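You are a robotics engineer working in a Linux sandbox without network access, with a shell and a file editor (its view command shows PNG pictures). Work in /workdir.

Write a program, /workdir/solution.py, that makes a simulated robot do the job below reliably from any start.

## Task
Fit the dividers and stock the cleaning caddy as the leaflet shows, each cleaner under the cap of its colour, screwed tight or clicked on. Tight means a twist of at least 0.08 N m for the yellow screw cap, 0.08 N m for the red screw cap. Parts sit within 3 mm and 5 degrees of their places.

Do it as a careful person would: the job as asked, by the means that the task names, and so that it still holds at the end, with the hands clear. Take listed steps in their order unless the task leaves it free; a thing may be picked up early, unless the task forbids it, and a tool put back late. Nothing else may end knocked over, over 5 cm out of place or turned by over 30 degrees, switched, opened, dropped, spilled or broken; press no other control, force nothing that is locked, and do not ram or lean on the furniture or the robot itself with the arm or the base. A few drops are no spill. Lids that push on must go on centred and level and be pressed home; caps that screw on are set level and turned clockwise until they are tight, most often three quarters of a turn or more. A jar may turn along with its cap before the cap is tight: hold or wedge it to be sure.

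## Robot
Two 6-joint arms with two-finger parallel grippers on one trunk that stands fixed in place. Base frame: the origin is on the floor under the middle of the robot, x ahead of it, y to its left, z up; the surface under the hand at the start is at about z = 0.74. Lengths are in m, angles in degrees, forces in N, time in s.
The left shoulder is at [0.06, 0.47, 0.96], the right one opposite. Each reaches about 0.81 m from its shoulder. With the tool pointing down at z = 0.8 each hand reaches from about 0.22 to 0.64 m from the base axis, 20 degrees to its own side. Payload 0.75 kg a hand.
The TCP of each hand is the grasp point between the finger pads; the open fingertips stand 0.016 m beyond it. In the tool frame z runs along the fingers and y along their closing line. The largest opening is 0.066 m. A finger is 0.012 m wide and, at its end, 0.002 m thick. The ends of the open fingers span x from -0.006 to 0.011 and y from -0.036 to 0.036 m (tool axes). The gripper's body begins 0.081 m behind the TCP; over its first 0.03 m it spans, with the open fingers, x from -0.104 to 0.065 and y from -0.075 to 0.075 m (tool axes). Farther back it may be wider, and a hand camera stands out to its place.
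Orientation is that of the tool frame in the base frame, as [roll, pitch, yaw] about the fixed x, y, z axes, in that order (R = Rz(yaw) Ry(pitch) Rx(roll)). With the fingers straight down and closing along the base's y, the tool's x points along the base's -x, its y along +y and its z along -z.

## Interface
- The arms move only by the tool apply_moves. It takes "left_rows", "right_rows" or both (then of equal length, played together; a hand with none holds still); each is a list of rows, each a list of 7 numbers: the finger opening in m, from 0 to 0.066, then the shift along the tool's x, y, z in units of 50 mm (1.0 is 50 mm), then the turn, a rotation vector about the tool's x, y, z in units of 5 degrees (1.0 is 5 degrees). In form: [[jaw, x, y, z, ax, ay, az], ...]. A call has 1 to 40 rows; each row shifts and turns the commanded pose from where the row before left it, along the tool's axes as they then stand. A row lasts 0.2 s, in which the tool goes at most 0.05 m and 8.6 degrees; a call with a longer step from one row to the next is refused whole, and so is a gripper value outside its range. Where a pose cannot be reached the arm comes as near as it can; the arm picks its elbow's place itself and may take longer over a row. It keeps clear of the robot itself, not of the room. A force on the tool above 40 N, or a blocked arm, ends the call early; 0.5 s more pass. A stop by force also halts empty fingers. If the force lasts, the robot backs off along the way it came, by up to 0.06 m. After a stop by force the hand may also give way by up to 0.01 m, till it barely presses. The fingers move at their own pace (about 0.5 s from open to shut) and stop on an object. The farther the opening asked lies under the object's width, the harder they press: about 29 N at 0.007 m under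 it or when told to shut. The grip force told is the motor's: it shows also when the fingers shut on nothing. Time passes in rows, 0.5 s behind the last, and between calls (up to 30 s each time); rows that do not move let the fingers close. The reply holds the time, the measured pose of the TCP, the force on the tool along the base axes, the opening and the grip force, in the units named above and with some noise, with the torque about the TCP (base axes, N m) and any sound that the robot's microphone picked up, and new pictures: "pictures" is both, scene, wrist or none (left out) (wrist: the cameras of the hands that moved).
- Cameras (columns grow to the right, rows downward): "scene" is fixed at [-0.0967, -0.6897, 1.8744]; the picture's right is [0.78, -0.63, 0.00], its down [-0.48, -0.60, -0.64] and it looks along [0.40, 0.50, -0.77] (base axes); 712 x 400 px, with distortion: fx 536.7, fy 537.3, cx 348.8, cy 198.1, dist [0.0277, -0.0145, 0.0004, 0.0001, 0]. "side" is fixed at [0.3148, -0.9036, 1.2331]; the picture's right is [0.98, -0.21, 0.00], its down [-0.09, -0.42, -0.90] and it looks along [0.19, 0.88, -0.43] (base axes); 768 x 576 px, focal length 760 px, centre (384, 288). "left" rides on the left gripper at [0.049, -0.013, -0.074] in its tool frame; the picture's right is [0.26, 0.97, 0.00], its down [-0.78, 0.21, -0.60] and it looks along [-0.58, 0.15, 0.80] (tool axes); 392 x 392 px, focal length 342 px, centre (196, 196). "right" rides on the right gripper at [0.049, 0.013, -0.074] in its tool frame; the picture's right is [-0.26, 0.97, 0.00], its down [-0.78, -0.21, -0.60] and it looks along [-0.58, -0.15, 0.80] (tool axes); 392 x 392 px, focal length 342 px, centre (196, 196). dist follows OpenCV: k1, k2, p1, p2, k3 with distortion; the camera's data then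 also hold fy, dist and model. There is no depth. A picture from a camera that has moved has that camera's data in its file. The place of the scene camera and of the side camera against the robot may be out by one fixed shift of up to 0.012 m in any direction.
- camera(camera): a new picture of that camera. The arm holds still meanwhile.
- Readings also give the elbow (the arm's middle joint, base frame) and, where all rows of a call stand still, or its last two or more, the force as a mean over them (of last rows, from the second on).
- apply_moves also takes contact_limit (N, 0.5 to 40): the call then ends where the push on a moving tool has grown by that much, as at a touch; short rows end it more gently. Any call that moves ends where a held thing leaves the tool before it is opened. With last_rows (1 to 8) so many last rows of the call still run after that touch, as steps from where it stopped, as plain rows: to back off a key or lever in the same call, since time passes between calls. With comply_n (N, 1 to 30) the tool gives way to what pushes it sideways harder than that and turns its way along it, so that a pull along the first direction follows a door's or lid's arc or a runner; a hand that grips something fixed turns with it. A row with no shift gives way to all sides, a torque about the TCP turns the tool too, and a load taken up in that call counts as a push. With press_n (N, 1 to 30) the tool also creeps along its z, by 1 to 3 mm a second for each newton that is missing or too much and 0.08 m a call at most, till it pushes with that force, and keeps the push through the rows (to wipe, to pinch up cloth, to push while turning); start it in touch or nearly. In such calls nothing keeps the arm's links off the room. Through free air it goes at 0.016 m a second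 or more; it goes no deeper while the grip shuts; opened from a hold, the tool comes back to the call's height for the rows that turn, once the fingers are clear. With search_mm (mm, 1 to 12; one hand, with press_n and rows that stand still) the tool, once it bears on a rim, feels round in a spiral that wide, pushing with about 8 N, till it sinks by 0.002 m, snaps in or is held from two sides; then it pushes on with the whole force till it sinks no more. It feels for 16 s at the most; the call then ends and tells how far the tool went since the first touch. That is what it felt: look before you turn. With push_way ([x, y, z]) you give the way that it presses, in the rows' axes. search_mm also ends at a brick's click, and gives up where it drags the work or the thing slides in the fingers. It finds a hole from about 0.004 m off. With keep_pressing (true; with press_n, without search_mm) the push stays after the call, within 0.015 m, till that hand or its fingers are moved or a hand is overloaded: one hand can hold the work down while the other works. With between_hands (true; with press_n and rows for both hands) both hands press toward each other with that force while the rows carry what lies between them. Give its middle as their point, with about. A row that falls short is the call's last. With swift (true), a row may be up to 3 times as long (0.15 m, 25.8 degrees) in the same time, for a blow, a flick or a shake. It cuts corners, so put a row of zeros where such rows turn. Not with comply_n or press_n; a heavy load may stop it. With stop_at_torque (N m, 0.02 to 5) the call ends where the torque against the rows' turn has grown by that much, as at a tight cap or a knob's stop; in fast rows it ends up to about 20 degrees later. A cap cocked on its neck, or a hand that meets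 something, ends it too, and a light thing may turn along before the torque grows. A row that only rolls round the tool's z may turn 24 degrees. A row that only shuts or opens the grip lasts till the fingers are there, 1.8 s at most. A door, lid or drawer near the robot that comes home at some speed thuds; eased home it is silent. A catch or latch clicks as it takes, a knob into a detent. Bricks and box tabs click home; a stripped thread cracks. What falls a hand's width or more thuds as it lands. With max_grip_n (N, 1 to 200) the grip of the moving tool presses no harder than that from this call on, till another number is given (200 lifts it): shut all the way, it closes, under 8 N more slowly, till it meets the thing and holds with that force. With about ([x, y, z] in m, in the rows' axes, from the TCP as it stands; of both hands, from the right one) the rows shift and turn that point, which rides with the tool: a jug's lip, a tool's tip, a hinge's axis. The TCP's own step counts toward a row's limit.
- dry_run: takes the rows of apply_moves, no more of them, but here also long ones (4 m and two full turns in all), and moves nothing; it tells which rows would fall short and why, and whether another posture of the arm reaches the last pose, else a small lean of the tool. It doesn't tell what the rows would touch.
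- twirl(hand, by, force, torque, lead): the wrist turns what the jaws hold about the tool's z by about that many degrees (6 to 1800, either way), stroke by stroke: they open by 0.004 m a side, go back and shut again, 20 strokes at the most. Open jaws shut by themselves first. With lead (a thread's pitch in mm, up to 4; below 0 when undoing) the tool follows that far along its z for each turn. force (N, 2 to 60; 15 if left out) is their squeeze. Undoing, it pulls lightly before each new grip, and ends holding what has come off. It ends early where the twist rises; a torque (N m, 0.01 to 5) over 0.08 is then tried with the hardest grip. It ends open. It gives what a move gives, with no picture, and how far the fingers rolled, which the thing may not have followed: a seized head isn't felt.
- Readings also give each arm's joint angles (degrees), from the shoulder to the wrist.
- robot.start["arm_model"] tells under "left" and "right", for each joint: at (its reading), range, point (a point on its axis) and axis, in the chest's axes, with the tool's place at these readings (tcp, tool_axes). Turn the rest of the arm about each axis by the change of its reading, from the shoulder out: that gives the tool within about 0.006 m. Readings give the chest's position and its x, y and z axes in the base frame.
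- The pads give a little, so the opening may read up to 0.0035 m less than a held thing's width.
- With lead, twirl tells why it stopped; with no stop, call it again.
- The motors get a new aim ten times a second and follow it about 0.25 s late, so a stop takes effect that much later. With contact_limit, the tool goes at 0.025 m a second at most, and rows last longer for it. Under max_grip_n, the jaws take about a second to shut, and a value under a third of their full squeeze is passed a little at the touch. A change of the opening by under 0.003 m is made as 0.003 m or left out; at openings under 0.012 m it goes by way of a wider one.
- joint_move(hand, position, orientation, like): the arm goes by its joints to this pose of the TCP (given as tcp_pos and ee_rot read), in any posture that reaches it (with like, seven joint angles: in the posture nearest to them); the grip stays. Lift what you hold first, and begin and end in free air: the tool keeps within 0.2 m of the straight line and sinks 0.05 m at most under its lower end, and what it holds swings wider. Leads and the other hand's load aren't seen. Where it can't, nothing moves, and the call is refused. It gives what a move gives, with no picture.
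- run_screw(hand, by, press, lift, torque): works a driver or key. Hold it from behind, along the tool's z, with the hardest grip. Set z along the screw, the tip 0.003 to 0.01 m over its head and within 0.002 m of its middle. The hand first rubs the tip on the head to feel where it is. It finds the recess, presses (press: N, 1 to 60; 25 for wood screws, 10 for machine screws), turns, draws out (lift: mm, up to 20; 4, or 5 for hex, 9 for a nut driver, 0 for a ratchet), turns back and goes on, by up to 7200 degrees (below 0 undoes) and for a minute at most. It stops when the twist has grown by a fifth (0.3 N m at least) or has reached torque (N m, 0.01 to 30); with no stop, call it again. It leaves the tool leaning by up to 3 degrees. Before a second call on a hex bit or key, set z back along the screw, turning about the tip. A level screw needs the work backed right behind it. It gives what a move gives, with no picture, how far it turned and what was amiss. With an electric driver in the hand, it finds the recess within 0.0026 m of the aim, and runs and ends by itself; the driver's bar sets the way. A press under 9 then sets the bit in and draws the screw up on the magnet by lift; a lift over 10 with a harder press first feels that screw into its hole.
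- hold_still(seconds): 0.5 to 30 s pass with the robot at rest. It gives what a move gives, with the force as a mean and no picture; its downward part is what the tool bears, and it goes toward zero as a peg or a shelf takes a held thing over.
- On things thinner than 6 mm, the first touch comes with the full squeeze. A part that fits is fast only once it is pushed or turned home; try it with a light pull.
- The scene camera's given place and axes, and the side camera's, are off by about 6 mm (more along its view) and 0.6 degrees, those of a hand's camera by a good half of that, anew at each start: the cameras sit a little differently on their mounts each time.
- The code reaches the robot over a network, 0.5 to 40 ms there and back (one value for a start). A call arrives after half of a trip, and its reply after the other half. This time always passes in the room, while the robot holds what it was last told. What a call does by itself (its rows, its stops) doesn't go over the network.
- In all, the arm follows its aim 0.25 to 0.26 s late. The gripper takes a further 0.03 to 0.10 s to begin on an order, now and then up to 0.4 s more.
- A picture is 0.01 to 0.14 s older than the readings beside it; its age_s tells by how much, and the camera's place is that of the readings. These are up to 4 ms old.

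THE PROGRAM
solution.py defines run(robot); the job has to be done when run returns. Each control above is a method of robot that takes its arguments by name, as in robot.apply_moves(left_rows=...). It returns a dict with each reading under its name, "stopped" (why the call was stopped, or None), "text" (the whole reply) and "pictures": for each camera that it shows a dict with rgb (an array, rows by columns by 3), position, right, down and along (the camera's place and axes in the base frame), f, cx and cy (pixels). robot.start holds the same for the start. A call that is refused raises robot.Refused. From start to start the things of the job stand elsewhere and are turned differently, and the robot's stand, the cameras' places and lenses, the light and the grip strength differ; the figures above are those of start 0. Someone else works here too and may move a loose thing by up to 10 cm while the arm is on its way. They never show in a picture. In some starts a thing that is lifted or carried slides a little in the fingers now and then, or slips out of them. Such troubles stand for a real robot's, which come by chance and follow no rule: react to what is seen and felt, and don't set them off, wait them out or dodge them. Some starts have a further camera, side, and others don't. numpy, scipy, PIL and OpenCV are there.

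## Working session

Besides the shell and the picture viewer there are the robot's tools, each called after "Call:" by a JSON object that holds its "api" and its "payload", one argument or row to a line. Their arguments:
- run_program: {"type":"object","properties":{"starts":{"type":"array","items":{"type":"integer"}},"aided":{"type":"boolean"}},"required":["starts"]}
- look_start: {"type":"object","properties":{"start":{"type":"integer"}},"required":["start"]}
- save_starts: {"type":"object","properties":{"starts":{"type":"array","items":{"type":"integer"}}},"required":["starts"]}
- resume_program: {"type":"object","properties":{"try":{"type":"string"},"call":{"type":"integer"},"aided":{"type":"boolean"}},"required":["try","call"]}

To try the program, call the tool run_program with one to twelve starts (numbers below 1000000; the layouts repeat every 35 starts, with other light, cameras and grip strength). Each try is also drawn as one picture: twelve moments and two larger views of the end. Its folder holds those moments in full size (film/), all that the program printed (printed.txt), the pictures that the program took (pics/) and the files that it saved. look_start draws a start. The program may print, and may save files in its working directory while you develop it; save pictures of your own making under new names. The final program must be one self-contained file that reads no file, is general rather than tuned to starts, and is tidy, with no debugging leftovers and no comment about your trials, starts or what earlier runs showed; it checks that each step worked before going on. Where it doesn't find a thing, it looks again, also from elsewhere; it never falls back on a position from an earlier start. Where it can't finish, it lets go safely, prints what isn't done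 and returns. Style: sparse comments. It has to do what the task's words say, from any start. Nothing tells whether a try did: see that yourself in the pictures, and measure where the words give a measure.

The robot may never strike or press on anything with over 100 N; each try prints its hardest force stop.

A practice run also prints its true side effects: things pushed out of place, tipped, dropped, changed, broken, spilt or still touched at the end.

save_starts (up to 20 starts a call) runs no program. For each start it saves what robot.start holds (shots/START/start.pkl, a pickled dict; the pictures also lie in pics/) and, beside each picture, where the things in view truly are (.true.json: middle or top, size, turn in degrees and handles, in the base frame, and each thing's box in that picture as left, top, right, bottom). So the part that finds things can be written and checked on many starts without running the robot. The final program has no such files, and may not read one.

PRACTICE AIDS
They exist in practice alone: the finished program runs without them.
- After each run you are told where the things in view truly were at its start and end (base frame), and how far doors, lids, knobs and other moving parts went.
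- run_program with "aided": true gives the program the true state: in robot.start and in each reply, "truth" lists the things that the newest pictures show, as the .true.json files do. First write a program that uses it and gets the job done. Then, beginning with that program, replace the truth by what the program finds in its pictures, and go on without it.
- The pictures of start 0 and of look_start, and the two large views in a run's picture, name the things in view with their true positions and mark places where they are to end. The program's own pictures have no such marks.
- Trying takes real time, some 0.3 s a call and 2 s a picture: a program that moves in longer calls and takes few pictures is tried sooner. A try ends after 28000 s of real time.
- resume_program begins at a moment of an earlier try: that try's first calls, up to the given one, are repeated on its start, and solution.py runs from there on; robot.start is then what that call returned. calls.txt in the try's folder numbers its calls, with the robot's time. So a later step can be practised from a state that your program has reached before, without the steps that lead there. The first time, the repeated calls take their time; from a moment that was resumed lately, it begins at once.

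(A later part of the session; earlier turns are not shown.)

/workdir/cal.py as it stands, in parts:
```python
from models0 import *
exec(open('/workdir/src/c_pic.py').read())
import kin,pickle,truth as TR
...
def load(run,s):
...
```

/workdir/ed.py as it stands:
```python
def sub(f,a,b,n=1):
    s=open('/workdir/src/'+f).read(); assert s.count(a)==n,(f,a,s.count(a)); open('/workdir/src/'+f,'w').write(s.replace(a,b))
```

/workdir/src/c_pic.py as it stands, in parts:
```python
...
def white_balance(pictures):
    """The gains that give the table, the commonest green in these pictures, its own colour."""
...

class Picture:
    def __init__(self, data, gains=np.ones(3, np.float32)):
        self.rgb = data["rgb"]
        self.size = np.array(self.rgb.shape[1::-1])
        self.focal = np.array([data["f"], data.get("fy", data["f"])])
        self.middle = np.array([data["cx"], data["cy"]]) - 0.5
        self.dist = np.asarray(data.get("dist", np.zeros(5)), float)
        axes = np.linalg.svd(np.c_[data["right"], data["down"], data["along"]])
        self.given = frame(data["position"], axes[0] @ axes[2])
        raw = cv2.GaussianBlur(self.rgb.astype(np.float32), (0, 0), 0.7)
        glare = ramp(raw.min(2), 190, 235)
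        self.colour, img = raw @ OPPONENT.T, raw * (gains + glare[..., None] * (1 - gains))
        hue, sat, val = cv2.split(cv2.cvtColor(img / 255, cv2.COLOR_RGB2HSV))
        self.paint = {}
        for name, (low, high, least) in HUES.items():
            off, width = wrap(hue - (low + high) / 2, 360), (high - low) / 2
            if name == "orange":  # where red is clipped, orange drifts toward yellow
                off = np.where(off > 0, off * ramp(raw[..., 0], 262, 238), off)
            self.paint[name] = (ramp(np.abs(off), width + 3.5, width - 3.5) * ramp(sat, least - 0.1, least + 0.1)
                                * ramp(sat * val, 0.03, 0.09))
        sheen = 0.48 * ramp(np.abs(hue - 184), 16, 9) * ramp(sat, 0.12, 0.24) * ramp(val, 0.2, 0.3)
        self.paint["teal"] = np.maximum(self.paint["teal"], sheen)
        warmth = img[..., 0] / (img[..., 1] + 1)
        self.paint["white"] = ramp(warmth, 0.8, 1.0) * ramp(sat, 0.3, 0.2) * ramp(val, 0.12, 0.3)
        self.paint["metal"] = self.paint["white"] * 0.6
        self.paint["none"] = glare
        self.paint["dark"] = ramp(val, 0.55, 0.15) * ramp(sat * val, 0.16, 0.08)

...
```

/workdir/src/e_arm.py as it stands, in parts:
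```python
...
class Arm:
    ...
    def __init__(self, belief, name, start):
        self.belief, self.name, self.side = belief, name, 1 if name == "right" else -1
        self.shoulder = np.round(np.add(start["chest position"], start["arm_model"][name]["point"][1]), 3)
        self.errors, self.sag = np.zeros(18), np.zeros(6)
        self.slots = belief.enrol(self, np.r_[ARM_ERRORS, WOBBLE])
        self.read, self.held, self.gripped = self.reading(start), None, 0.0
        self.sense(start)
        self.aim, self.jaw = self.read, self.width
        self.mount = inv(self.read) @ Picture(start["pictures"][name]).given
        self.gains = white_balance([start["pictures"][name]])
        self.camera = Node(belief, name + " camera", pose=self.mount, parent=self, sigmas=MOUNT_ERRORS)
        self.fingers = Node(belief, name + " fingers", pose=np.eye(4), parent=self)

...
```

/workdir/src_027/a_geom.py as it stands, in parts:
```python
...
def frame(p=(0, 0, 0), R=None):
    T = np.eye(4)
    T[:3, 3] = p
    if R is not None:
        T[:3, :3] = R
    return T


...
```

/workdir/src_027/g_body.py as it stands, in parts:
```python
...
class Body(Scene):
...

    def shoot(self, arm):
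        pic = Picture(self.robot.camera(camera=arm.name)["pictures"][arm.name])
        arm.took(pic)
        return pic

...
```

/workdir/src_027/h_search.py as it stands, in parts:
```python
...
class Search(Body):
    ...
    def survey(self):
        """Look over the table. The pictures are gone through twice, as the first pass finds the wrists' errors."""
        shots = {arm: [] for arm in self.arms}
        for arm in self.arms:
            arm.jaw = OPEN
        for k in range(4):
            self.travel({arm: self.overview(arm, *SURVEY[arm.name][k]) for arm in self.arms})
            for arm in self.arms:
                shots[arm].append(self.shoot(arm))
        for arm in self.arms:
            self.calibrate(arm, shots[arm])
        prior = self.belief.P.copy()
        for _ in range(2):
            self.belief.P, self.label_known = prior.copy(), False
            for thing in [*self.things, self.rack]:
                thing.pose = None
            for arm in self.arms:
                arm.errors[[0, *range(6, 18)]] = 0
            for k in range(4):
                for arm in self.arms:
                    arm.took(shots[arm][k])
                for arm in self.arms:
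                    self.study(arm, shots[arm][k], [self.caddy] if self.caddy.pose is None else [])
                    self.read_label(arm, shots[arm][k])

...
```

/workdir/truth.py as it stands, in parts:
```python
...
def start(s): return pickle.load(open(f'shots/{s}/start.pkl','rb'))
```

```bash
cd /workdir && for f in shadow.py rec.py devrun.py x1.py build.py t16.py lib.py ed.py g.sh t22.py; do echo "## $f"; cat $f; done
```

```text
## shadow.py
# python3 shadow.py RUN [upto] [pics a-b] : feed a recorded run's pictures to the present src, and score the estimates against the truth
from lib import *
import io,contextlib,os
from PIL import ImageDraw
d=glob.glob('runs/'+sys.argv[1]+'*')[0];L=pickle.load(open(d+'/log.pkl','rb'));ops=pickle.load(open(d+'/ops.pkl','rb'))
upto=int(sys.argv[2]) if len(sys.argv)>2 else 1e9
if os.environ.get('PATCH'): exec(open(os.environ['PATCH']).read())
job=Job(Replay(L));N={x.name:x for x in job.things+list(job.arms)+[job.rack]};N[None]=None
out=open(f'v/shadow_{sys.argv[1]}{os.environ.get("TAG","")}.txt','w');T={};E=[];t0=time.time();os.makedirs('v/ov',exist_ok=True)
def true_of(th,things):
    c=[t for t in things if th.name.startswith(tname(t['name']))]
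    return np.array(min(c,key=lambda t:norm(np.array(t['centre'])-th.centre()))['centre']) if c else None
for name,n,flags,a in ops:
    if n>upto: break
    if flags:
        for arm in job.arms: arm.held=N[flags[0][arm.name]]
        for t in job.things: t.fast=t.name in flags[1];t.seat=flags[2][t.name]
    with contextlib.redirect_stdout(out):
        if name=='survey': job.survey()
        elif name=='call':
            for arm in job.arms: arm.sense(L[n][2])
        elif name in('look','study','read_label'):
            arm=N[a[0]];pic=Picture(L[n][2]['pictures'][arm.name])
            if name=='read_label': job.read_label(arm,pic);continue
            def shoot(arm): arm.took(pic);return pic
            job.shoot=shoot;first=[N[x] for x in a[1]]
            sh=job.look(arm,first) if name=='look' else job.study(arm,shoot(arm),first)
            if os.environ.get('OV') and n in map(int,os.environ['OV'].split()):
                im=overlay(job,arm,pic,1.25);ImageDraw.Draw(im).text((3,3),str(n),fill=(255,0,0));im.save(f'v/ov/{n}.png')
            now=L[n][2].get('truth',());c=true_of(job.caddy,now)
            line=[]
            for th in job.known():
                host=job.host(th)
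                if th is job.caddy or (th.parent is None) or (th.fast and th in job.dividers): continue
                a_,b_=true_of(th,now),true_of(host,now)
                if a_ is None or b_ is None or norm((a_-b_)[:2])>0.13: continue
                e=(th.centre()-host.centre()-a_+b_)/MM;focus=th in first
                E.append((n,th.name,th.parent in job.arms,focus,e,arm.name))
                if norm(e[:2])>2.2 or abs(e[2])>3: line.append(f'{th.name}{"*"*focus} {e.round(1).tolist()}')
            print(n,arm.name[0],' '.join(f"{t.name[:2]}{t.name.split()[-1][:3]}:{v:.2f}" for t,v in sh.items()),'ERR '+'; '.join(line) if line else '')
        elif name=='loosen': N[a[0]].loosen(ADAPT(name,N[a[0]],a[1]) if 'ADAPT' in globals() else a[1])
        elif name=='hand_to': N[a[0]].hand_to(N[a[1]])
        elif name=='put':
            N[a[0]].put(a[1],ADAPT(name,N[a[0]],a[2]) if 'ADAPT' in globals() else a[2],N[a[3]])
        elif name=='stand': job.stand(N[a[0]],a[1],a[2])
        elif name=='squared': th=N[a[0]];th.pose=inv(job.squared(th,inv(th.pose),a[1]))
for label,sel in (('held div',lambda e:e[2] and 'div' in e[1]),('held cleaner',lambda e:e[2] and 'div' not in e[1] and 'cap' not in e[1]),('held cap',lambda e:e[2] and 'cap' in e[1]),('resting cleaner',lambda e:not e[2] and 'div' not in e[1] and 'cap' not in e[1]),('resting cap',lambda e:not e[2] and 'cap' in e[1])):
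    x=np.array([norm(e[4][:2]) for e in E if sel(e) and (e[5]=='right' or not e[2])] or [0])
    print('%-16s n %4d  median %.1f  p90 %.1f  max %.1f  >2.5: %d'%(label,len(x),np.median(x),np.percentile(x,90),x.max(),(x>2.5).sum()))
out.close();print('refits',open(out.name).read().count('refit'),'%.0fs'%(time.time()-t0))
## rec.py
# python3 rec.py RUN SRCDIR : replay an aided run with the code that made it, and record the belief operations -> runs/RUN/ops.pkl
import glob,sys,pickle,io,contextlib
for _f in sorted(glob.glob(sys.argv[2]+'/*.py')): exec(compile(open(_f).read(),_f,'exec'))
exec(open('devrun.py').read());SAVE=False
_l=open('lib.py').read();exec(_l[_l.index('class Replay'):_l.index('def truth_of')])
d=glob.glob('runs/'+sys.argv[1]+'*')[0];L=pickle.load(open(d+'/log.pkl','rb'))
R=Replay(L);job=Job(Logged(R));ops=[];depth=[0]
nm=lambda x:None if x is None else x.name
def wrap_(cls,name,rec):
    f=getattr(cls,name)
    def g(s,*a,**k):
        top=depth[0]==0;depth[0]+=1
        flags=({a_.name:nm(a_.held) for a_ in job.arms},[t.name for t in job.things if t.fast],{t.name:t.seat for t in job.things})
        try: return f(s,*a,**k)
        finally:
            depth[0]-=1
            if top: ops.append((name,R.n,flags,rec(s,*a,**k)))
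    setattr(cls,name,g)
wrap_(Body,'call',lambda s,*a,**k:())
wrap_(Search,'survey',lambda s:())
wrap_(Body,'look',lambda s,arm,first=():(arm.name,[t.name for t in first]))
wrap_(Search,'study',lambda s,arm,pic,wanted:(arm.name,[t.name for t in wanted]))
wrap_(Search,'read_label',lambda s,arm,pic:(arm.name,))
wrap_(Node,'loosen',lambda s,sig:(s.name,sig))
wrap_(Node,'hand_to',lambda s,p:(s.name,nm(p)))
wrap_(Node,'put',lambda s,pose,sig,parent=None:(s.name,pose,sig,nm(parent)))
wrap_(Handling,'stand',lambda s,t,z,sig:(t.name,z,sig))
_sq=Handling.squared
def squared(s,thing,tool,point):
    if sys._getframe(1).f_code.co_name=='pick': ops.append(('squared',R.n,None,(thing.name,point)))
    return _sq(s,thing,tool,point)
Handling.squared=squared
try:
    with contextlib.redirect_stdout(io.StringIO()): job.work()
except (AssertionError,IndexError) as e: print('diverged',e)
print(R.n,'of',len(L),'calls',len(ops),'ops');pickle.dump(ops,open(d+'/ops.pkl','wb'))
## devrun.py
import pickle,time,os,sys
from PIL import Image,ImageDraw
np.set_printoptions(suppress=True,linewidth=200,formatter={'float':lambda x:'%6.2f'%x})
U=np.repeat([MM,DEG],3)
_src=open('/workdir/lib.py').read();exec(_src[_src.index('def tname'):_src.index('class _U')])
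class Logged:
    def __init__(s,robot,n=0): s.robot=robot;s.start=robot.start;s.Refused=robot.Refused;s.n=n;s.L=[('start',{},robot.start)];s.last=robot.start;s.truth={};s.note(robot.start)
    def note(s,r):
        s.last=r
    def __getattr__(s,name):
        def f(**kw):
            r=getattr(s.robot,name)(**kw);s.n+=1;s.L.append((name,kw,r));s.note(r)
            odd=[l for l in r['text'].split('\n') if l and not l.startswith(('left_','right_','chest','t:')) and 'joints allow' not in l and not(name=='camera' and 'png' in l)]
            if name!='camera':
                odd=[l for l in odd if not l.startswith(('stops so far','stopped:'))]
                hs=[h for h in('left','right') if h+'_rows' in kw or kw.get('hand')==h]
                print(f"[{s.n}] {r['t']:.0f}s",name if name!='apply_moves' else max(len(kw.get(h+'_rows',())) for h in hs),{k:v for k,v in kw.items() if 'rows' not in k and name!='joint_move' and k!='max_grip_n'} or '',*[f"{h[0]} {r[h+'_tcp_pos']} w{r[h+'_grip_width']} g{r[h+'_grasp_force']} F{r[h+'_contact_force']}" for h in hs],r['stopped'] or '',odd or '')
            return r
        return f
def instrument(cls):
    obs,mv=cls.observe,cls.move
    def observe(s,arm,pic,things,focus):
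        sh=obs(s,arm,pic,things,focus);print(f'   [{s.robot.n}] {arm.name} sees',' '.join(f"{t.name.replace(' ','_')[:10]}:{v:.2f}" for t,v in sh.items()))
        if SAVE:
            im=overlay(s,arm,pic,1.25);ImageDraw.Draw(im).text((3,3),f'{s.robot.n} {arm.name}',fill=(255,0,0));os.makedirs('ov',exist_ok=True);im.save(f'ov/{s.robot.n:03d}{arm.name[0]}.jpg',quality=90)
        return sh
    def move(s,arm,*goals,**kw):
        mv(s,arm,*goals,**kw);print('        miss',gap(goals[-1],arm.where())/U,'sag',arm.sag/DEG)
    cls.observe,cls.move=observe,move
SAVE=True
class _P(pickle.Pickler):
    def persistent_id(s,o):
        if isinstance(o,type) and globals().get(o.__name__) is o and o.__module__==_P.__module__: return o.__name__
        if isinstance(o,Logged): return 'None'
class _U(pickle.Unpickler):
    def persistent_load(s,n): return globals().get(n)
def checkpoint(job,tag):
    _P(open(f'ck_{tag}.pkl','wb')).dump((job.robot.n,job));print('=== checkpoint',tag,'call',job.robot.n)
def restore(robot,path):
    n,job=_U(open('/workdir/runs/'+path,'rb')).load();job.robot=Logged(robot,n);return job
def dump(job): pickle.dump(job.robot.L,open('log.pkl','wb'))
def tr(job,*names):
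    if 'truth' not in job.robot.start: return
    r=job.robot.robot.camera(camera='scene');job.robot.n+=1;job.robot.L.append(('camera',{},r))
    for t in r.get('truth',()):
        if any(n in t['name'] for n in names): print('      TRUE',*[v if k in('name','centre') else f'{k}={v}' for k,v in t.items() if k not in('box','size','handles')])

def judge(job):
    if 'truth' not in job.robot.start: return
    T={}
    for c in('scene','left','right'):
        r=job.robot.robot.camera(camera=c);job.robot.n+=1;job.robot.L.append(('camera',{},r))
        for t in r.get('truth',()): T[(t['name'],tuple(t['centre']))]=t
    c=[t for t in T.values() if 'caddy' in t['name']][0];F=standing(*c['centre'][:2],TABLE,c['yaw']*DEG)
    print('JUDGE caddy',c['centre'],c['yaw'],'est',job.caddy.centre(),heading(job.caddy.where())/DEG)
    for t in T.values():
        p=carry(inv(F),t['centre'])/MM
        if norm(p[:2])<130 and t is not c: print('JUDGE  %-18s'%t['name'],p,'yaw',int(wrap(t['yaw']-c['yaw'],360)),'tilt',t['tilt'],'foot',round((t['foot_top_z'][0]-TABLE)/MM))
## x1.py
_attempt=Job.attempt
def attempt(s,step,thing):
    out=sys.stdout
    if step.__name__=='prepare': sys.stdout=open('quiet.txt','w')
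    ok=_attempt(s,step,thing);sys.stdout=out
    print('===',step.__name__,thing.name,ok,'call',s.robot.n,'t',[r['t'] for _,_,r in s.robot.L if 't' in r][-1])
    return ok
Job.attempt=attempt
def run(robot):
    instrument(Job);job=Job(Logged(robot))
    try:
        undone=job.work();judge(job);print('UNDONE',undone)
    finally: dump(job)
## build.py
import glob,sys
def source(debug=True):
    s='\n\n'.join(open(f).read().rstrip()+'\n' for f in sorted(glob.glob('/workdir/src/*.py')))
    return s if debug else '\n'.join(l for l in s.split('\n') if not l.endswith('# dbg'))
if __name__=='__main__':
    s=source(len(sys.argv)>1)
    for extra in sys.argv[1:]: s+='\n\n'+open(extra).read()
    open('/workdir/solution.py','w').write(s);compile(s,'solution.py','exec');print(len(s.split('\n')),'lines')
## t16.py
from lib import *
for d in [a for a in sys.argv[1:] if a!='-v']:
    L=pickle.load(open(d+'/log.pkl','rb'));t0=time.time()
    job=Job(Replay(L));DEBUG='-v' in sys.argv
    try: job.survey()
    except AssertionError as e: print(d,'replay',e);continue
    T=truth_of(L[:13]);bad=[]
    E=[]
    for th in job.known():
        t=true_pose(T,th)
        if t: E.append((th.name,(th.centre()-t['centre'])/MM))
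    m=np.median([e for _,e in E],0)
    print(d,'missing',[t.name for t in job.things if t.pose is None],'label',job.label_known,'off',[(n,(e-m).round(0).tolist()) for n,e in E if norm((e-m)[:2])>(5 if 'div' in n else 18) or abs(e[2])>5],'%.0fs'%(time.time()-t0))
## lib.py
import glob,pickle,time,sys
for _f in sorted(glob.glob('/workdir/src/*.py')): exec(compile(open(_f).read(),_f,'exec'))
import truth as TR
from PIL import Image
from mont import mont
np.set_printoptions(suppress=True,linewidth=200,formatter={'float':lambda x:'%6.2f'%x})
U=np.repeat([MM,DEG],3)
def tname(n):
    w=n.split()
    if n=='cleaning caddy': return 'caddy'
    if w[-1] in('cap','lid'): return w[0]+' cap'
    return n
def true_pose(things,thing):
    c=[t for t in things if thing.name.startswith(tname(t['name']))]
    if not c: return None
    t=min(c,key=lambda t:np.linalg.norm(np.array(t['centre'])-thing.centre()))
    return t
def errs(sc,things):
    for th in sc.known():
        t=true_pose(things,th)
        if t is None: continue
        per={'caddy':np.pi,'divider':np.pi,'bottle':np.pi/2}.get(th.kind)
        print('   %-16s'%th.name,(th.centre()-t['centre'])/MM,'%5.1f'%(wrap(heading(th.where())-t['yaw']*DEG,per)/DEG if per else 0),'sd',np.sqrt(np.diag(sc.belief.P)[th.slots])/U)
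def overlay(sc,arm,pic,scale=1.5,things=None):
    im=cv2.resize(pic.rgb,None,fx=scale,fy=scale,interpolation=cv2.INTER_CUBIC);C=arm.camera.where()
    arm.fingers.solids=finger_shapes(round(arm.width,4),True)
    for th in (things or sc.known())+[arm.fingers]:
        if th.pose is None: continue
        o=Outline(pic,th,inv(C)@th.where(),sc.pieces(C,th))
        if len(o.uv)==0: continue
        off,w=o.search(pic,3);good=((abs(off)<1.1)&(w>.08)).any(1)
        for uv,g in zip(o.uv,good): cv2.circle(im,tuple(int(x) for x in ((uv+.5)*scale-.5)*8),8,(255,0,255) if g else (0,255,255),-1,8,3)
    return Image.fromarray(im)
class Replay:
    Refused=KeyError
    def __init__(s,L): s.L=L;s.start=L[0][2];s.n=0
    def __getattr__(s,name):
        def f(**kw):
            s.n+=1;assert s.L[s.n][0]==name,(s.n,name,s.L[s.n][0]);return s.L[s.n][2]
        return f
def truth_of(L):
    T={}
    for _,_,r in L:
        for t in r.get('truth',()): T[(t['name'],round(t['centre'][0],2) if t['name']=='short divider' else 0)]=t
    return list(T.values())
class _U(pickle.Unpickler):
    def persistent_load(s,n): return globals().get(n)
def load_ck(path): return _U(open('/workdir/runs/'+path,'rb')).load()
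## ed.py
def sub(f,a,b,n=1):
    s=open('/workdir/src/'+f).read(); assert s.count(a)==n,(f,a,s.count(a)); open('/workdir/src/'+f,'w').write(s.replace(a,b))
## g.sh
#!/bin/bash
grep -E "^===.*False|trouble|slipped|meet|heard|stopped|UNDONE|Error|${2:-xxxx}" runs/$1*/printed.txt | cut -c1-${3:-200}
## t22.py
# python3 t22.py RUN call [x0 y0 x1 y1] : picture and paint maps
from lib import *
L=pickle.load(open(glob.glob('runs/'+sys.argv[1]+'*')[0]+'/log.pkl','rb'));ims=[]
for a in sys.argv[2:]:
    n,names=a.split(':');h,dd=list(L[int(n)][2]['pictures'].items())[0];g=white_balance([L[0][2]['pictures'][h]]);p=Picture(dd,g);ims.append((p.rgb*g).clip(0,255).astype(np.uint8))
    for name in names.split(','): ims.append(np.repeat((p.paint[name]*255).astype(np.uint8)[...,None],3,2))
k=3;ims+=[ims[0]*0]*(-len(ims)%k)
m=np.vstack([np.hstack(ims[i:i+k]) for i in range(0,len(ims),k)]);Image.fromarray(cv2.resize(m,None,fx=1.45,fy=1.45,interpolation=cv2.INTER_CUBIC)).save('v/m.png')
```

```bash
cd /workdir && python3 - <<'E'
from ed import sub
sub('g_body.py','''    def shoot(self, arm):
        pic = Picture(self.robot.camera(camera=arm.name)["pictures"][arm.name])
''','''    def snap(self, arm):
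        return self.robot.camera(camera=arm.name)["pictures"][arm.name]

    def shoot(self, arm):
        pic = Picture(self.snap(arm), arm.gains)
''')
sub('e_arm.py','''        self.gains = white_balance([start["pictures"][name]])
''','''        self.gains = np.ones(3, np.float32)
''')
sub('e_arm.py','''Picture(start["pictures"][name]).given''','''camera_pose(start["pictures"][name])''')
sub('c_pic.py','''class Picture:
    def __init__(self, data, gains=np.ones(3, np.float32)):''','''def camera_pose(data):
    u, _, v = np.linalg.svd(np.c_[data["right"], data["down"], data["along"]])
    return frame(data["position"], u @ v)


class Picture:
    """A camera's picture, with a map of how much each pixel looks like each paint."""

    def __init__(self, data, gains):''')
sub('c_pic.py','''        axes = np.linalg.svd(np.c_[data["right"], data["down"], data["along"]])
        self.given = frame(data["position"], axes[0] @ axes[2])
''','''        self.given = camera_pose(data)
''')
sub('h_search.py','''                shots[arm].append(self.shoot(arm))
        for arm in self.arms:
''','''                shots[arm].append(self.snap(arm))
        for arm in self.arms:
            arm.gains = white_balance(shots[arm])
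            shots[arm] = [Picture(data, arm.gains) for data in shots[arm]]
''')
E
sed -i "s/pic=Picture(L\[n\]\[2\]\['pictures'\]\[arm.name\])/pic=Picture(L[n][2]['pictures'][arm.name],arm.gains)/" shadow.py
cat > t25.py <<'E'
from lib import *
for d in sorted(glob.glob('runs/*/log.pkl')):
    L=pickle.load(open(d,'rb'))
    for h in('left','right'):
        P=[r['pictures'][h] for n,k,r in L[1:] if n=='camera' and h in r.get('pictures',{})]
        if len(P)<4: continue
        print(d[5:-8],h,white_balance(P[:4])[::2],'|',*[white_balance([p])[::2] for p in P[:4]],'| rest',white_balance(P[4:40])[::2] if len(P)>6 else '')
E
python3 t25.py; cat v/p0.py
```

```text
009_start1 left [  1.00   1.02] | [  1.01   1.02] [  1.00   1.02] [  1.00   1.02] [  1.00   1.04] | rest 
009_start1 right [  1.05   0.98] | [  1.06   0.96] [  1.04   0.96] [  1.06   0.98] [  1.05   0.99] | rest 
009_start2 left [  1.01   1.00] | [  1.01   1.00] [  1.01   1.00] [  1.01   1.00] [  1.03   1.00] | rest 
009_start2 right [  1.04   1.02] | [  1.03   1.01] [  1.04   1.02] [  1.05   1.02] [  1.05   1.02] | rest 
009_start4 left [  1.00   0.98] | [  1.00   0.98] [  1.00   0.98] [  1.00   0.98] [  1.03   0.98] | rest 
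009_start4 right [  0.95   1.03] | [  0.95   1.03] [  0.95   1.04] [  0.96   1.03] [  0.95   1.03] | rest 
009_start5 left [  1.01   0.97] | [  1.01   0.97] [  1.01   0.97] [  1.01   0.97] [  1.02   0.97] | rest 
009_start5 right [  1.01   0.94] | [  1.01   0.94] [  1.01   0.94] [  1.01   0.94] [  1.01   0.95] | rest 
009_start7 left [  0.99   1.01] | [  0.99   1.01] [  0.99   1.01] [  0.99   1.01] [  1.01   1.01] | rest 
009_start7 right [  1.04   0.98] | [  1.04   0.98] [  1.03   0.98] [  1.05   0.98] [  1.04   0.98] | rest 
009_start9 left [  1.01   1.00] | [  1.01   1.01] [  1.01   1.00] [  1.00   1.00] [  1.03   1.01] | rest 
009_start9 right [  0.99   1.04] | [  0.99   1.04] [  1.00   1.05] [  0.99   1.04] [  0.98   1.04] | rest 
011_start1 left [  1.00   1.02] | [  1.01   1.02] [  1.00   1.02] [  1.00   1.02] [  1.00   1.04] | rest [  1.01   1.00]
011_start1 right [  1.05   0.98] | [  1.06   0.97] [  1.04   0.96] [  1.06   0.98] [  1.05   0.99] | rest [  1.09   0.97]
012_start1 left [  0.95   0.98] | [  0.93   1.16] [  0.94   0.98] [  0.94   0.98] [  0.95   0.98] | rest [  0.99   1.06]
012_start1 right [  1.04   1.01] | [  1.04   1.01] [  1.04   1.01] [  1.04   1.01] [  1.04   1.01] | rest [  1.05   0.98]
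014_start2 left [  1.01   1.00] | [  1.01   1.00] [  1.01   1.00] [  1.01   1.00] [  1.03   1.00] | rest [  1.02   1.00]
014_start2 right [  1.04   1.02] | [  1.03   1.01] [  1.04   1.02] [  1.05   1.02] [  1.05   1.02] | rest [  1.03   1.01]
015_start3 left [  0.99   1.00] | [  0.99   1.00] [  0.99   1.00] [  0.99   1.00] [  1.00   1.00] | rest [  1.00   1.01]
015_start3 right [  1.04   1.00] | [  1.04   0.99] [  1.03   1.00] [  1.05   1.00] [  1.04   1.00] | rest [  1.05   1.00]
018_start4 left [  1.00   0.98] | [  1.00   0.98] [  1.00   0.98] [  1.00   0.98] [  1.03   0.98] | rest [  1.00   0.98]
018_start4 right [  0.95   1.03] | [  0.95   1.03] [  0.95   1.04] [  0.96   1.03] [  0.95   1.03] | rest [  0.95   1.03]
019_start4 left [  1.00   0.98] | [  1.00   0.98] [  1.00   0.98] [  1.00   0.98] [  1.03   0.98] | rest [  1.01   0.98]
019_start4 right [  0.95   1.03] | [  0.95   1.03] [  0.95   1.04] [  0.96   1.03] [  0.95   1.03] | rest [  0.95   1.03]
020_start6 left [  1.00   1.00] | [  1.00   1.00] [  1.00   1.00] [  1.00   1.00] [  1.01   1.00] | rest [  1.02   1.02]
020_start6 right [  1.02   1.01] | [  1.02   1.01] [  1.02   1.01] [  1.03   1.01] [  1.02   1.01] | rest [  1.03   1.01]
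021_start11 left [  1.02   1.00] | [  1.01   1.00] [  1.02   1.00] [  1.02   1.00] [  1.03   1.00] | rest [  1.01   1.00]
021_start11 right [  1.01   1.00] | [  1.01   1.00] [  1.01   1.01] [  1.02   1.00] [  1.02   1.01] | rest [  1.02   1.01]
022_start11 left [  1.02   1.00] | [  1.01   1.00] [  1.02   1.00] [  1.02   1.00] [  1.03   1.01] | rest 
022_start11 right [  1.01   1.00] | [  1.01   1.00] [  1.01   1.01] [  1.02   1.00] [  1.02   1.01] | rest 
022_start15 left [  0.94   1.07] | [  0.94   1.07] [  0.94   1.07] [  0.94   1.07] [  0.96   1.08] | rest [  0.94   1.07]
022_start15 right [  0.98   1.09] | [  0.98   1.09] [  0.97   1.09] [  0.97   1.09] [  0.97   1.11] | rest [  0.98   1.09]
022_start25 left [  1.03   1.00] | [  1.03   1.00] [  1.03   0.99] [  1.03   1.00] [  1.04   0.99] | rest 
022_start25 right [  0.95   1.02] | [  0.95   1.02] [  0.95   1.02] [  0.95   1.02] [  0.95   1.02] | rest 
023_start11 left [  1.02   1.00] | [  1.01   1.00] [  1.02   1.00] [  1.02   1.00] [  1.03   1.01] | rest [  1.01   1.00]
023_start11 right [  1.01   1.00] | [  1.01   1.00] [  1.01   1.01] [  1.02   1.00] [  1.02   1.01] | rest [  1.01   1.00]
024_start25 left [  1.03   1.00] | [  1.03   1.00] [  1.03   0.99] [  1.03   1.00] [  1.04   0.99] | rest [  1.04   0.99]
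024_start25 right [  0.95   1.02] | [  0.95   1.02] [  0.95   1.02] [  0.95   1.02] [  0.95   1.02] | rest [  0.96   1.02]
025_start25 left [  1.03   1.00] | [  1.03   1.00] [  1.03   0.99] [  1.03   1.00] [  1.04   0.99] | rest [  1.03   1.00]
025_start25 right [  0.95   1.02] | [  0.95   1.02] [  0.95   1.02] [  0.95   1.02] [  0.95   1.02] | rest [  0.96   1.03]
026_start27 left [  0.99   1.06] | [  0.99   1.06] [  0.99   1.07] [  0.99   1.06] [  1.02   1.05] | rest [  0.92   1.01]
026_start27 right [  0.97   1.08] | [  0.97   1.08] [  0.98   1.08] [  0.98   1.08] [  0.97   1.09] | rest [  1.01   1.08]
027_start43 left [  0.94   1.07] | [  0.93   1.07] [  0.94   1.07] [  0.93   1.07] [  0.95   1.08] | rest [  0.94   1.07]
027_start43 right [  0.97   1.07] | [  0.97   1.07] [  0.96   1.07] [  0.97   1.07] [  0.97   1.07] | rest [  0.97   1.07]
_lo=Node.loosen
def loosen(s,sig):
    if s.parent in job.arms and np.allclose(sig,spread(0.5,0.5,1,1)): s.slide(0.25)
    elif s.parent in job.arms and np.allclose(sig,spread(0.5,1,1,0)): s.slide(0.3)
    else: _lo(s,sig)
Node.loosen=loosen
```

```bash
cd /workdir && (OMP_NUM_THREADS=1 PATCH=v/p0.py python3 shadow.py 026 > v/s26.txt 2>&1 &) ; OMP_NUM_THREADS=1 python3 shadow.py 027; cat v/shadow_027.txt | cut -c1-220; sleep 120; cat v/s26.txt
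```

```text
held div         n    1  median 0.0  p90 0.0  max 0.0  >2.5: 0
held cleaner     n    1  median 0.0  p90 0.0  max 0.0  >2.5: 0
held cap         n    1  median 0.0  p90 0.0  max 0.0  >2.5: 0
resting cleaner  n    1  median 0.0  p90 0.0  max 0.0  >2.5: 0
resting cap      n    1  median 0.0  p90 0.0  max 0.0  >2.5: 0
refits 0 9s
15 r cacad:0.72 
24 l blcan:1.00 cacad:0.54 
26 l cacad:0.46 
31 l pucap:1.00 cacad:0.45 
32 r pucap:0.98 orcap:1.00 recap:1.00 yecap:0.74 cacad:0.98 
35 l pusha:0.73 blcan:0.75 sh1:0.62 lodiv:0.67 
46 r pucap:0.97 blcap:0.97 orcap:0.97 grcap:0.96 recap:1.00 yecap:0.65 sh2:0.83 cacad:0.59 
48 l recap:0.89 grcap:0.84 pucap:0.81 blcap:0.90 sh2:0.89 sh1:1.00 lodiv:0.97 
50 l pusha:0.66 lodiv:0.68 sh1:0.57 
61 r pucap:0.97 blcap:0.97 orcap:0.97 grcap:0.96 yecap:0.65 recap:0.95 sh2:0.75 cacad:0.62 
63 l recap:0.92 grcap:0.82 pucap:0.80 blcap:0.90 sh2:0.90 lodiv:0.97 sh1:0.56 
65 l pusha:0.71 lodiv:0.64 sh1:0.67 
76 r pucap:0.94 blcap:0.97 orcap:0.97 grcap:0.96 yecap:0.65 recap:1.00 sh2:0.78 cacad:0.60 
78 l recap:0.89 grcap:0.74 pucap:0.78 blcap:0.90 sh2:0.88 sh1:0.72 lodiv:0.96 
80 l pusha:0.69 blcan:0.73 sh1:0.64 lodiv:0.70 
91 r pucap:0.94 blcap:1.00 orcap:0.97 grcap:0.96 recap:1.00 yecap:0.65 sh2:0.73 cacad:0.57 
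93 l recap:0.94 grcap:0.80 pucap:0.81 blcap:0.89 sh2:0.90 sh1:0.78 lodiv:0.95 
95 l pusha:0.69 sh1:0.65 lodiv:0.64 
106 r pucap:0.97 blcap:1.00 orcap:0.97 grcap:0.96 yecap:0.65 recap:0.95 sh2:0.75 cacad:0.59 
108 l recap:0.89 grcap:0.75 pucap:0.82 blcap:0.89 sh2:0.90 sh1:0.78 lodiv:0.96 
110 l pusha:0.71 lodiv:0.66 sh1:0.59 
held div         n   26  median 1.2  p90 2.1  max 2.2  >2.5: 0
held cleaner     n   31  median 1.1  p90 2.3  max 5.9  >2.5: 3
held cap         n   22  median 1.0  p90 1.8  max 4.4  >2.5: 1
resting cleaner  n  903  median 0.8  p90 1.4  max 3.3  >2.5: 2
resting cap      n  513  median 0.3  p90 0.6  max 2.8  >2.5: 2
refits 11 46s
```

```bash
cd /workdir && grep -E "ERR|refit" v/shadow_026.txt | cut -c1-260 | head -40
```

```text
   refit blue can 0.53 -> 0.82 [ -7.57  17.42  10.34  -0.57   0.96  -1.03]
   refit blue can 0.53 -> 0.85 [ -8.88   5.98   3.95  -0.32  -0.20   0.85]
58 l cacad:0.94 lodiv:0.93 ERR long divider* [1.4, -1.9, 2.2]
64 l cacad:1.00 lodiv:0.53 ERR long divider* [-1.0, -3.2, 6.1]
86 l cacad:0.65 lodiv:0.78 ERR long divider* [-2.3, -0.3, 0.3]
95 r pucap:1.00 blcap:1.00 orcap:1.00 cacad:0.64 lodiv:0.96 sh1:1.00 ERR long divider* [-1.0, -2.0, 0.5]
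119 l sh1:1.00 lodiv:0.85 ERR short divider 1* [-1.4, -1.8, -0.2]
122 l sh1:0.91 lodiv:0.69 ERR short divider 1* [0.5, -8.0, 0.7]
   refit purple cap 0.02 -> 0.73 [ 10.28  29.60  16.99  -0.11   0.37  -0.67]
   refit orange cap 0.02 -> 1.00 [ 18.96  31.75  17.46  -0.04   0.08  -0.30]
   refit blue cap 0.03 -> 0.97 [ 13.43  27.63  14.69   0.03   0.36  -0.69]
   refit caddy 0.52 -> 0.82 [ -0.02  -0.58   5.44  -0.44  -0.11  -0.09]
234 l yebot:0.87 cacad:0.82 ERR yellow bottle* [-1.8, 2.8, -0.2]
235 r orcap:1.00 yebot:0.72 ERR yellow bottle* [-2.0, 4.4, -0.2]
239 l yebot:0.86 cacad:0.87 sh1:0.93 ERR yellow bottle* [-2.1, 5.0, 0.5]
240 r orcap:1.00 yebot:0.71 ERR yellow bottle* [-2.3, 5.4, 0.5]
   refit caddy 0.35 -> 0.84 [ -0.32   1.32   5.51   0.08  -0.16   0.02]
242 l yebot:0.77 cacad:0.84 ERR yellow bottle* [-1.4, 5.4, 1.8]
   refit yellow bottle 0.18 -> 0.62 [ -1.57  -2.89  -5.57   5.71  -2.20  -0.02]
243 r yecap:0.95 sh2:0.94 yebot:0.62 ERR yellow bottle* [-1.7, 1.5, 2.1]
246 l yebot:0.68 cacad:0.65 ERR yellow bottle* [-1.7, -1.8, 0.1]
250 l yebot:0.72 cacad:0.66 ERR yellow bottle* [-0.8, -3.1, -1.0]
251 r yecap:0.89 lodiv:0.96 yebot:0.57 ERR yellow bottle* [-1.2, -2.8, -0.9]
270 l yebot:0.97 cacad:0.80 blcan:0.91 sh1:0.94 lodiv:0.86 ERR blue can* [-2.4, 0.3, 1.2]
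300 l yebot:0.91 cacad:0.94 blcan:0.96 orcan:0.97 ERR orange can* [-2.4, -3.0, -2.1]
320 l orcap:1.00 yebot:1.00 cacad:0.77 grsha:0.98 blcan:0.87 orcan:0.94 lodiv:0.89 ERR green shaker* [-2.2, -0.6, 1.8]
327 r orcap:1.00 grcap:0.95 recap:0.94 yebot:0.72 cacad:0.69 grsha:0.70 ERR green shaker* [2.2, -0.2, -1.2]
382 l blcap:1.00 rebot:0.80 pusha:1.00 blcan:0.90 orcan:0.88 sh1:1.00 cacad:0.56 ERR red bottle* [2.4, -0.8, -0.6]
435 l yecap:0.81 pucap:0.95 blcap:1.00 yebot:0.97 cacad:0.89 blcan:0.64 pusha:0.80 sh2:0.80 lodiv:0.89 ERR yellow cap* [-1.9, 1.0, 4.0]
   refit green shaker 0.39 -> 0.65 [ -2.09  -0.67  -2.67  -0.01   0.34  -0.16]
539 r grcap:0.73 yecap:1.00 recap:1.00 cacad:0.74 pusha:0.76 grsha:0.65 ERR green shaker* [-3.0, -1.4, 0.6]; green cap* [4.4, 0.3, 1.3]
556 r recap:1.00 grsha:0.93 pusha:0.74 cacad:0.64 ERR green cap* [1.3, 1.9, -1.2]
   refit green cap 0.52 -> 0.82 [ -0.19  -0.30  -0.51  -6.04   0.48   0.11]
   refit caddy 0.37 -> 0.92 [  1.17  -1.28  -1.52   0.22   0.82   0.36]
708 l recap:0.72 orcap:1.00 pucap:0.94 blcap:1.00 grcap:1.00 yecap:1.00 rebot:0.91 yebot:0.72 cacad:0.77 orcan:0.62 blcan:1.00 lodiv:0.78 ERR green shaker [-1.3, -1.8, -0.3]
720 l recap:0.74 pucap:0.96 orcap:1.00 rebot:0.74 cacad:0.78 lodiv:0.69 ERR red cap [2.3, -1.6, 0.1]
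721 r orcap:1.00 rebot:1.00 cacad:0.95 orcan:1.00 ERR red cap [2.1, -1.6, 0.1]
```

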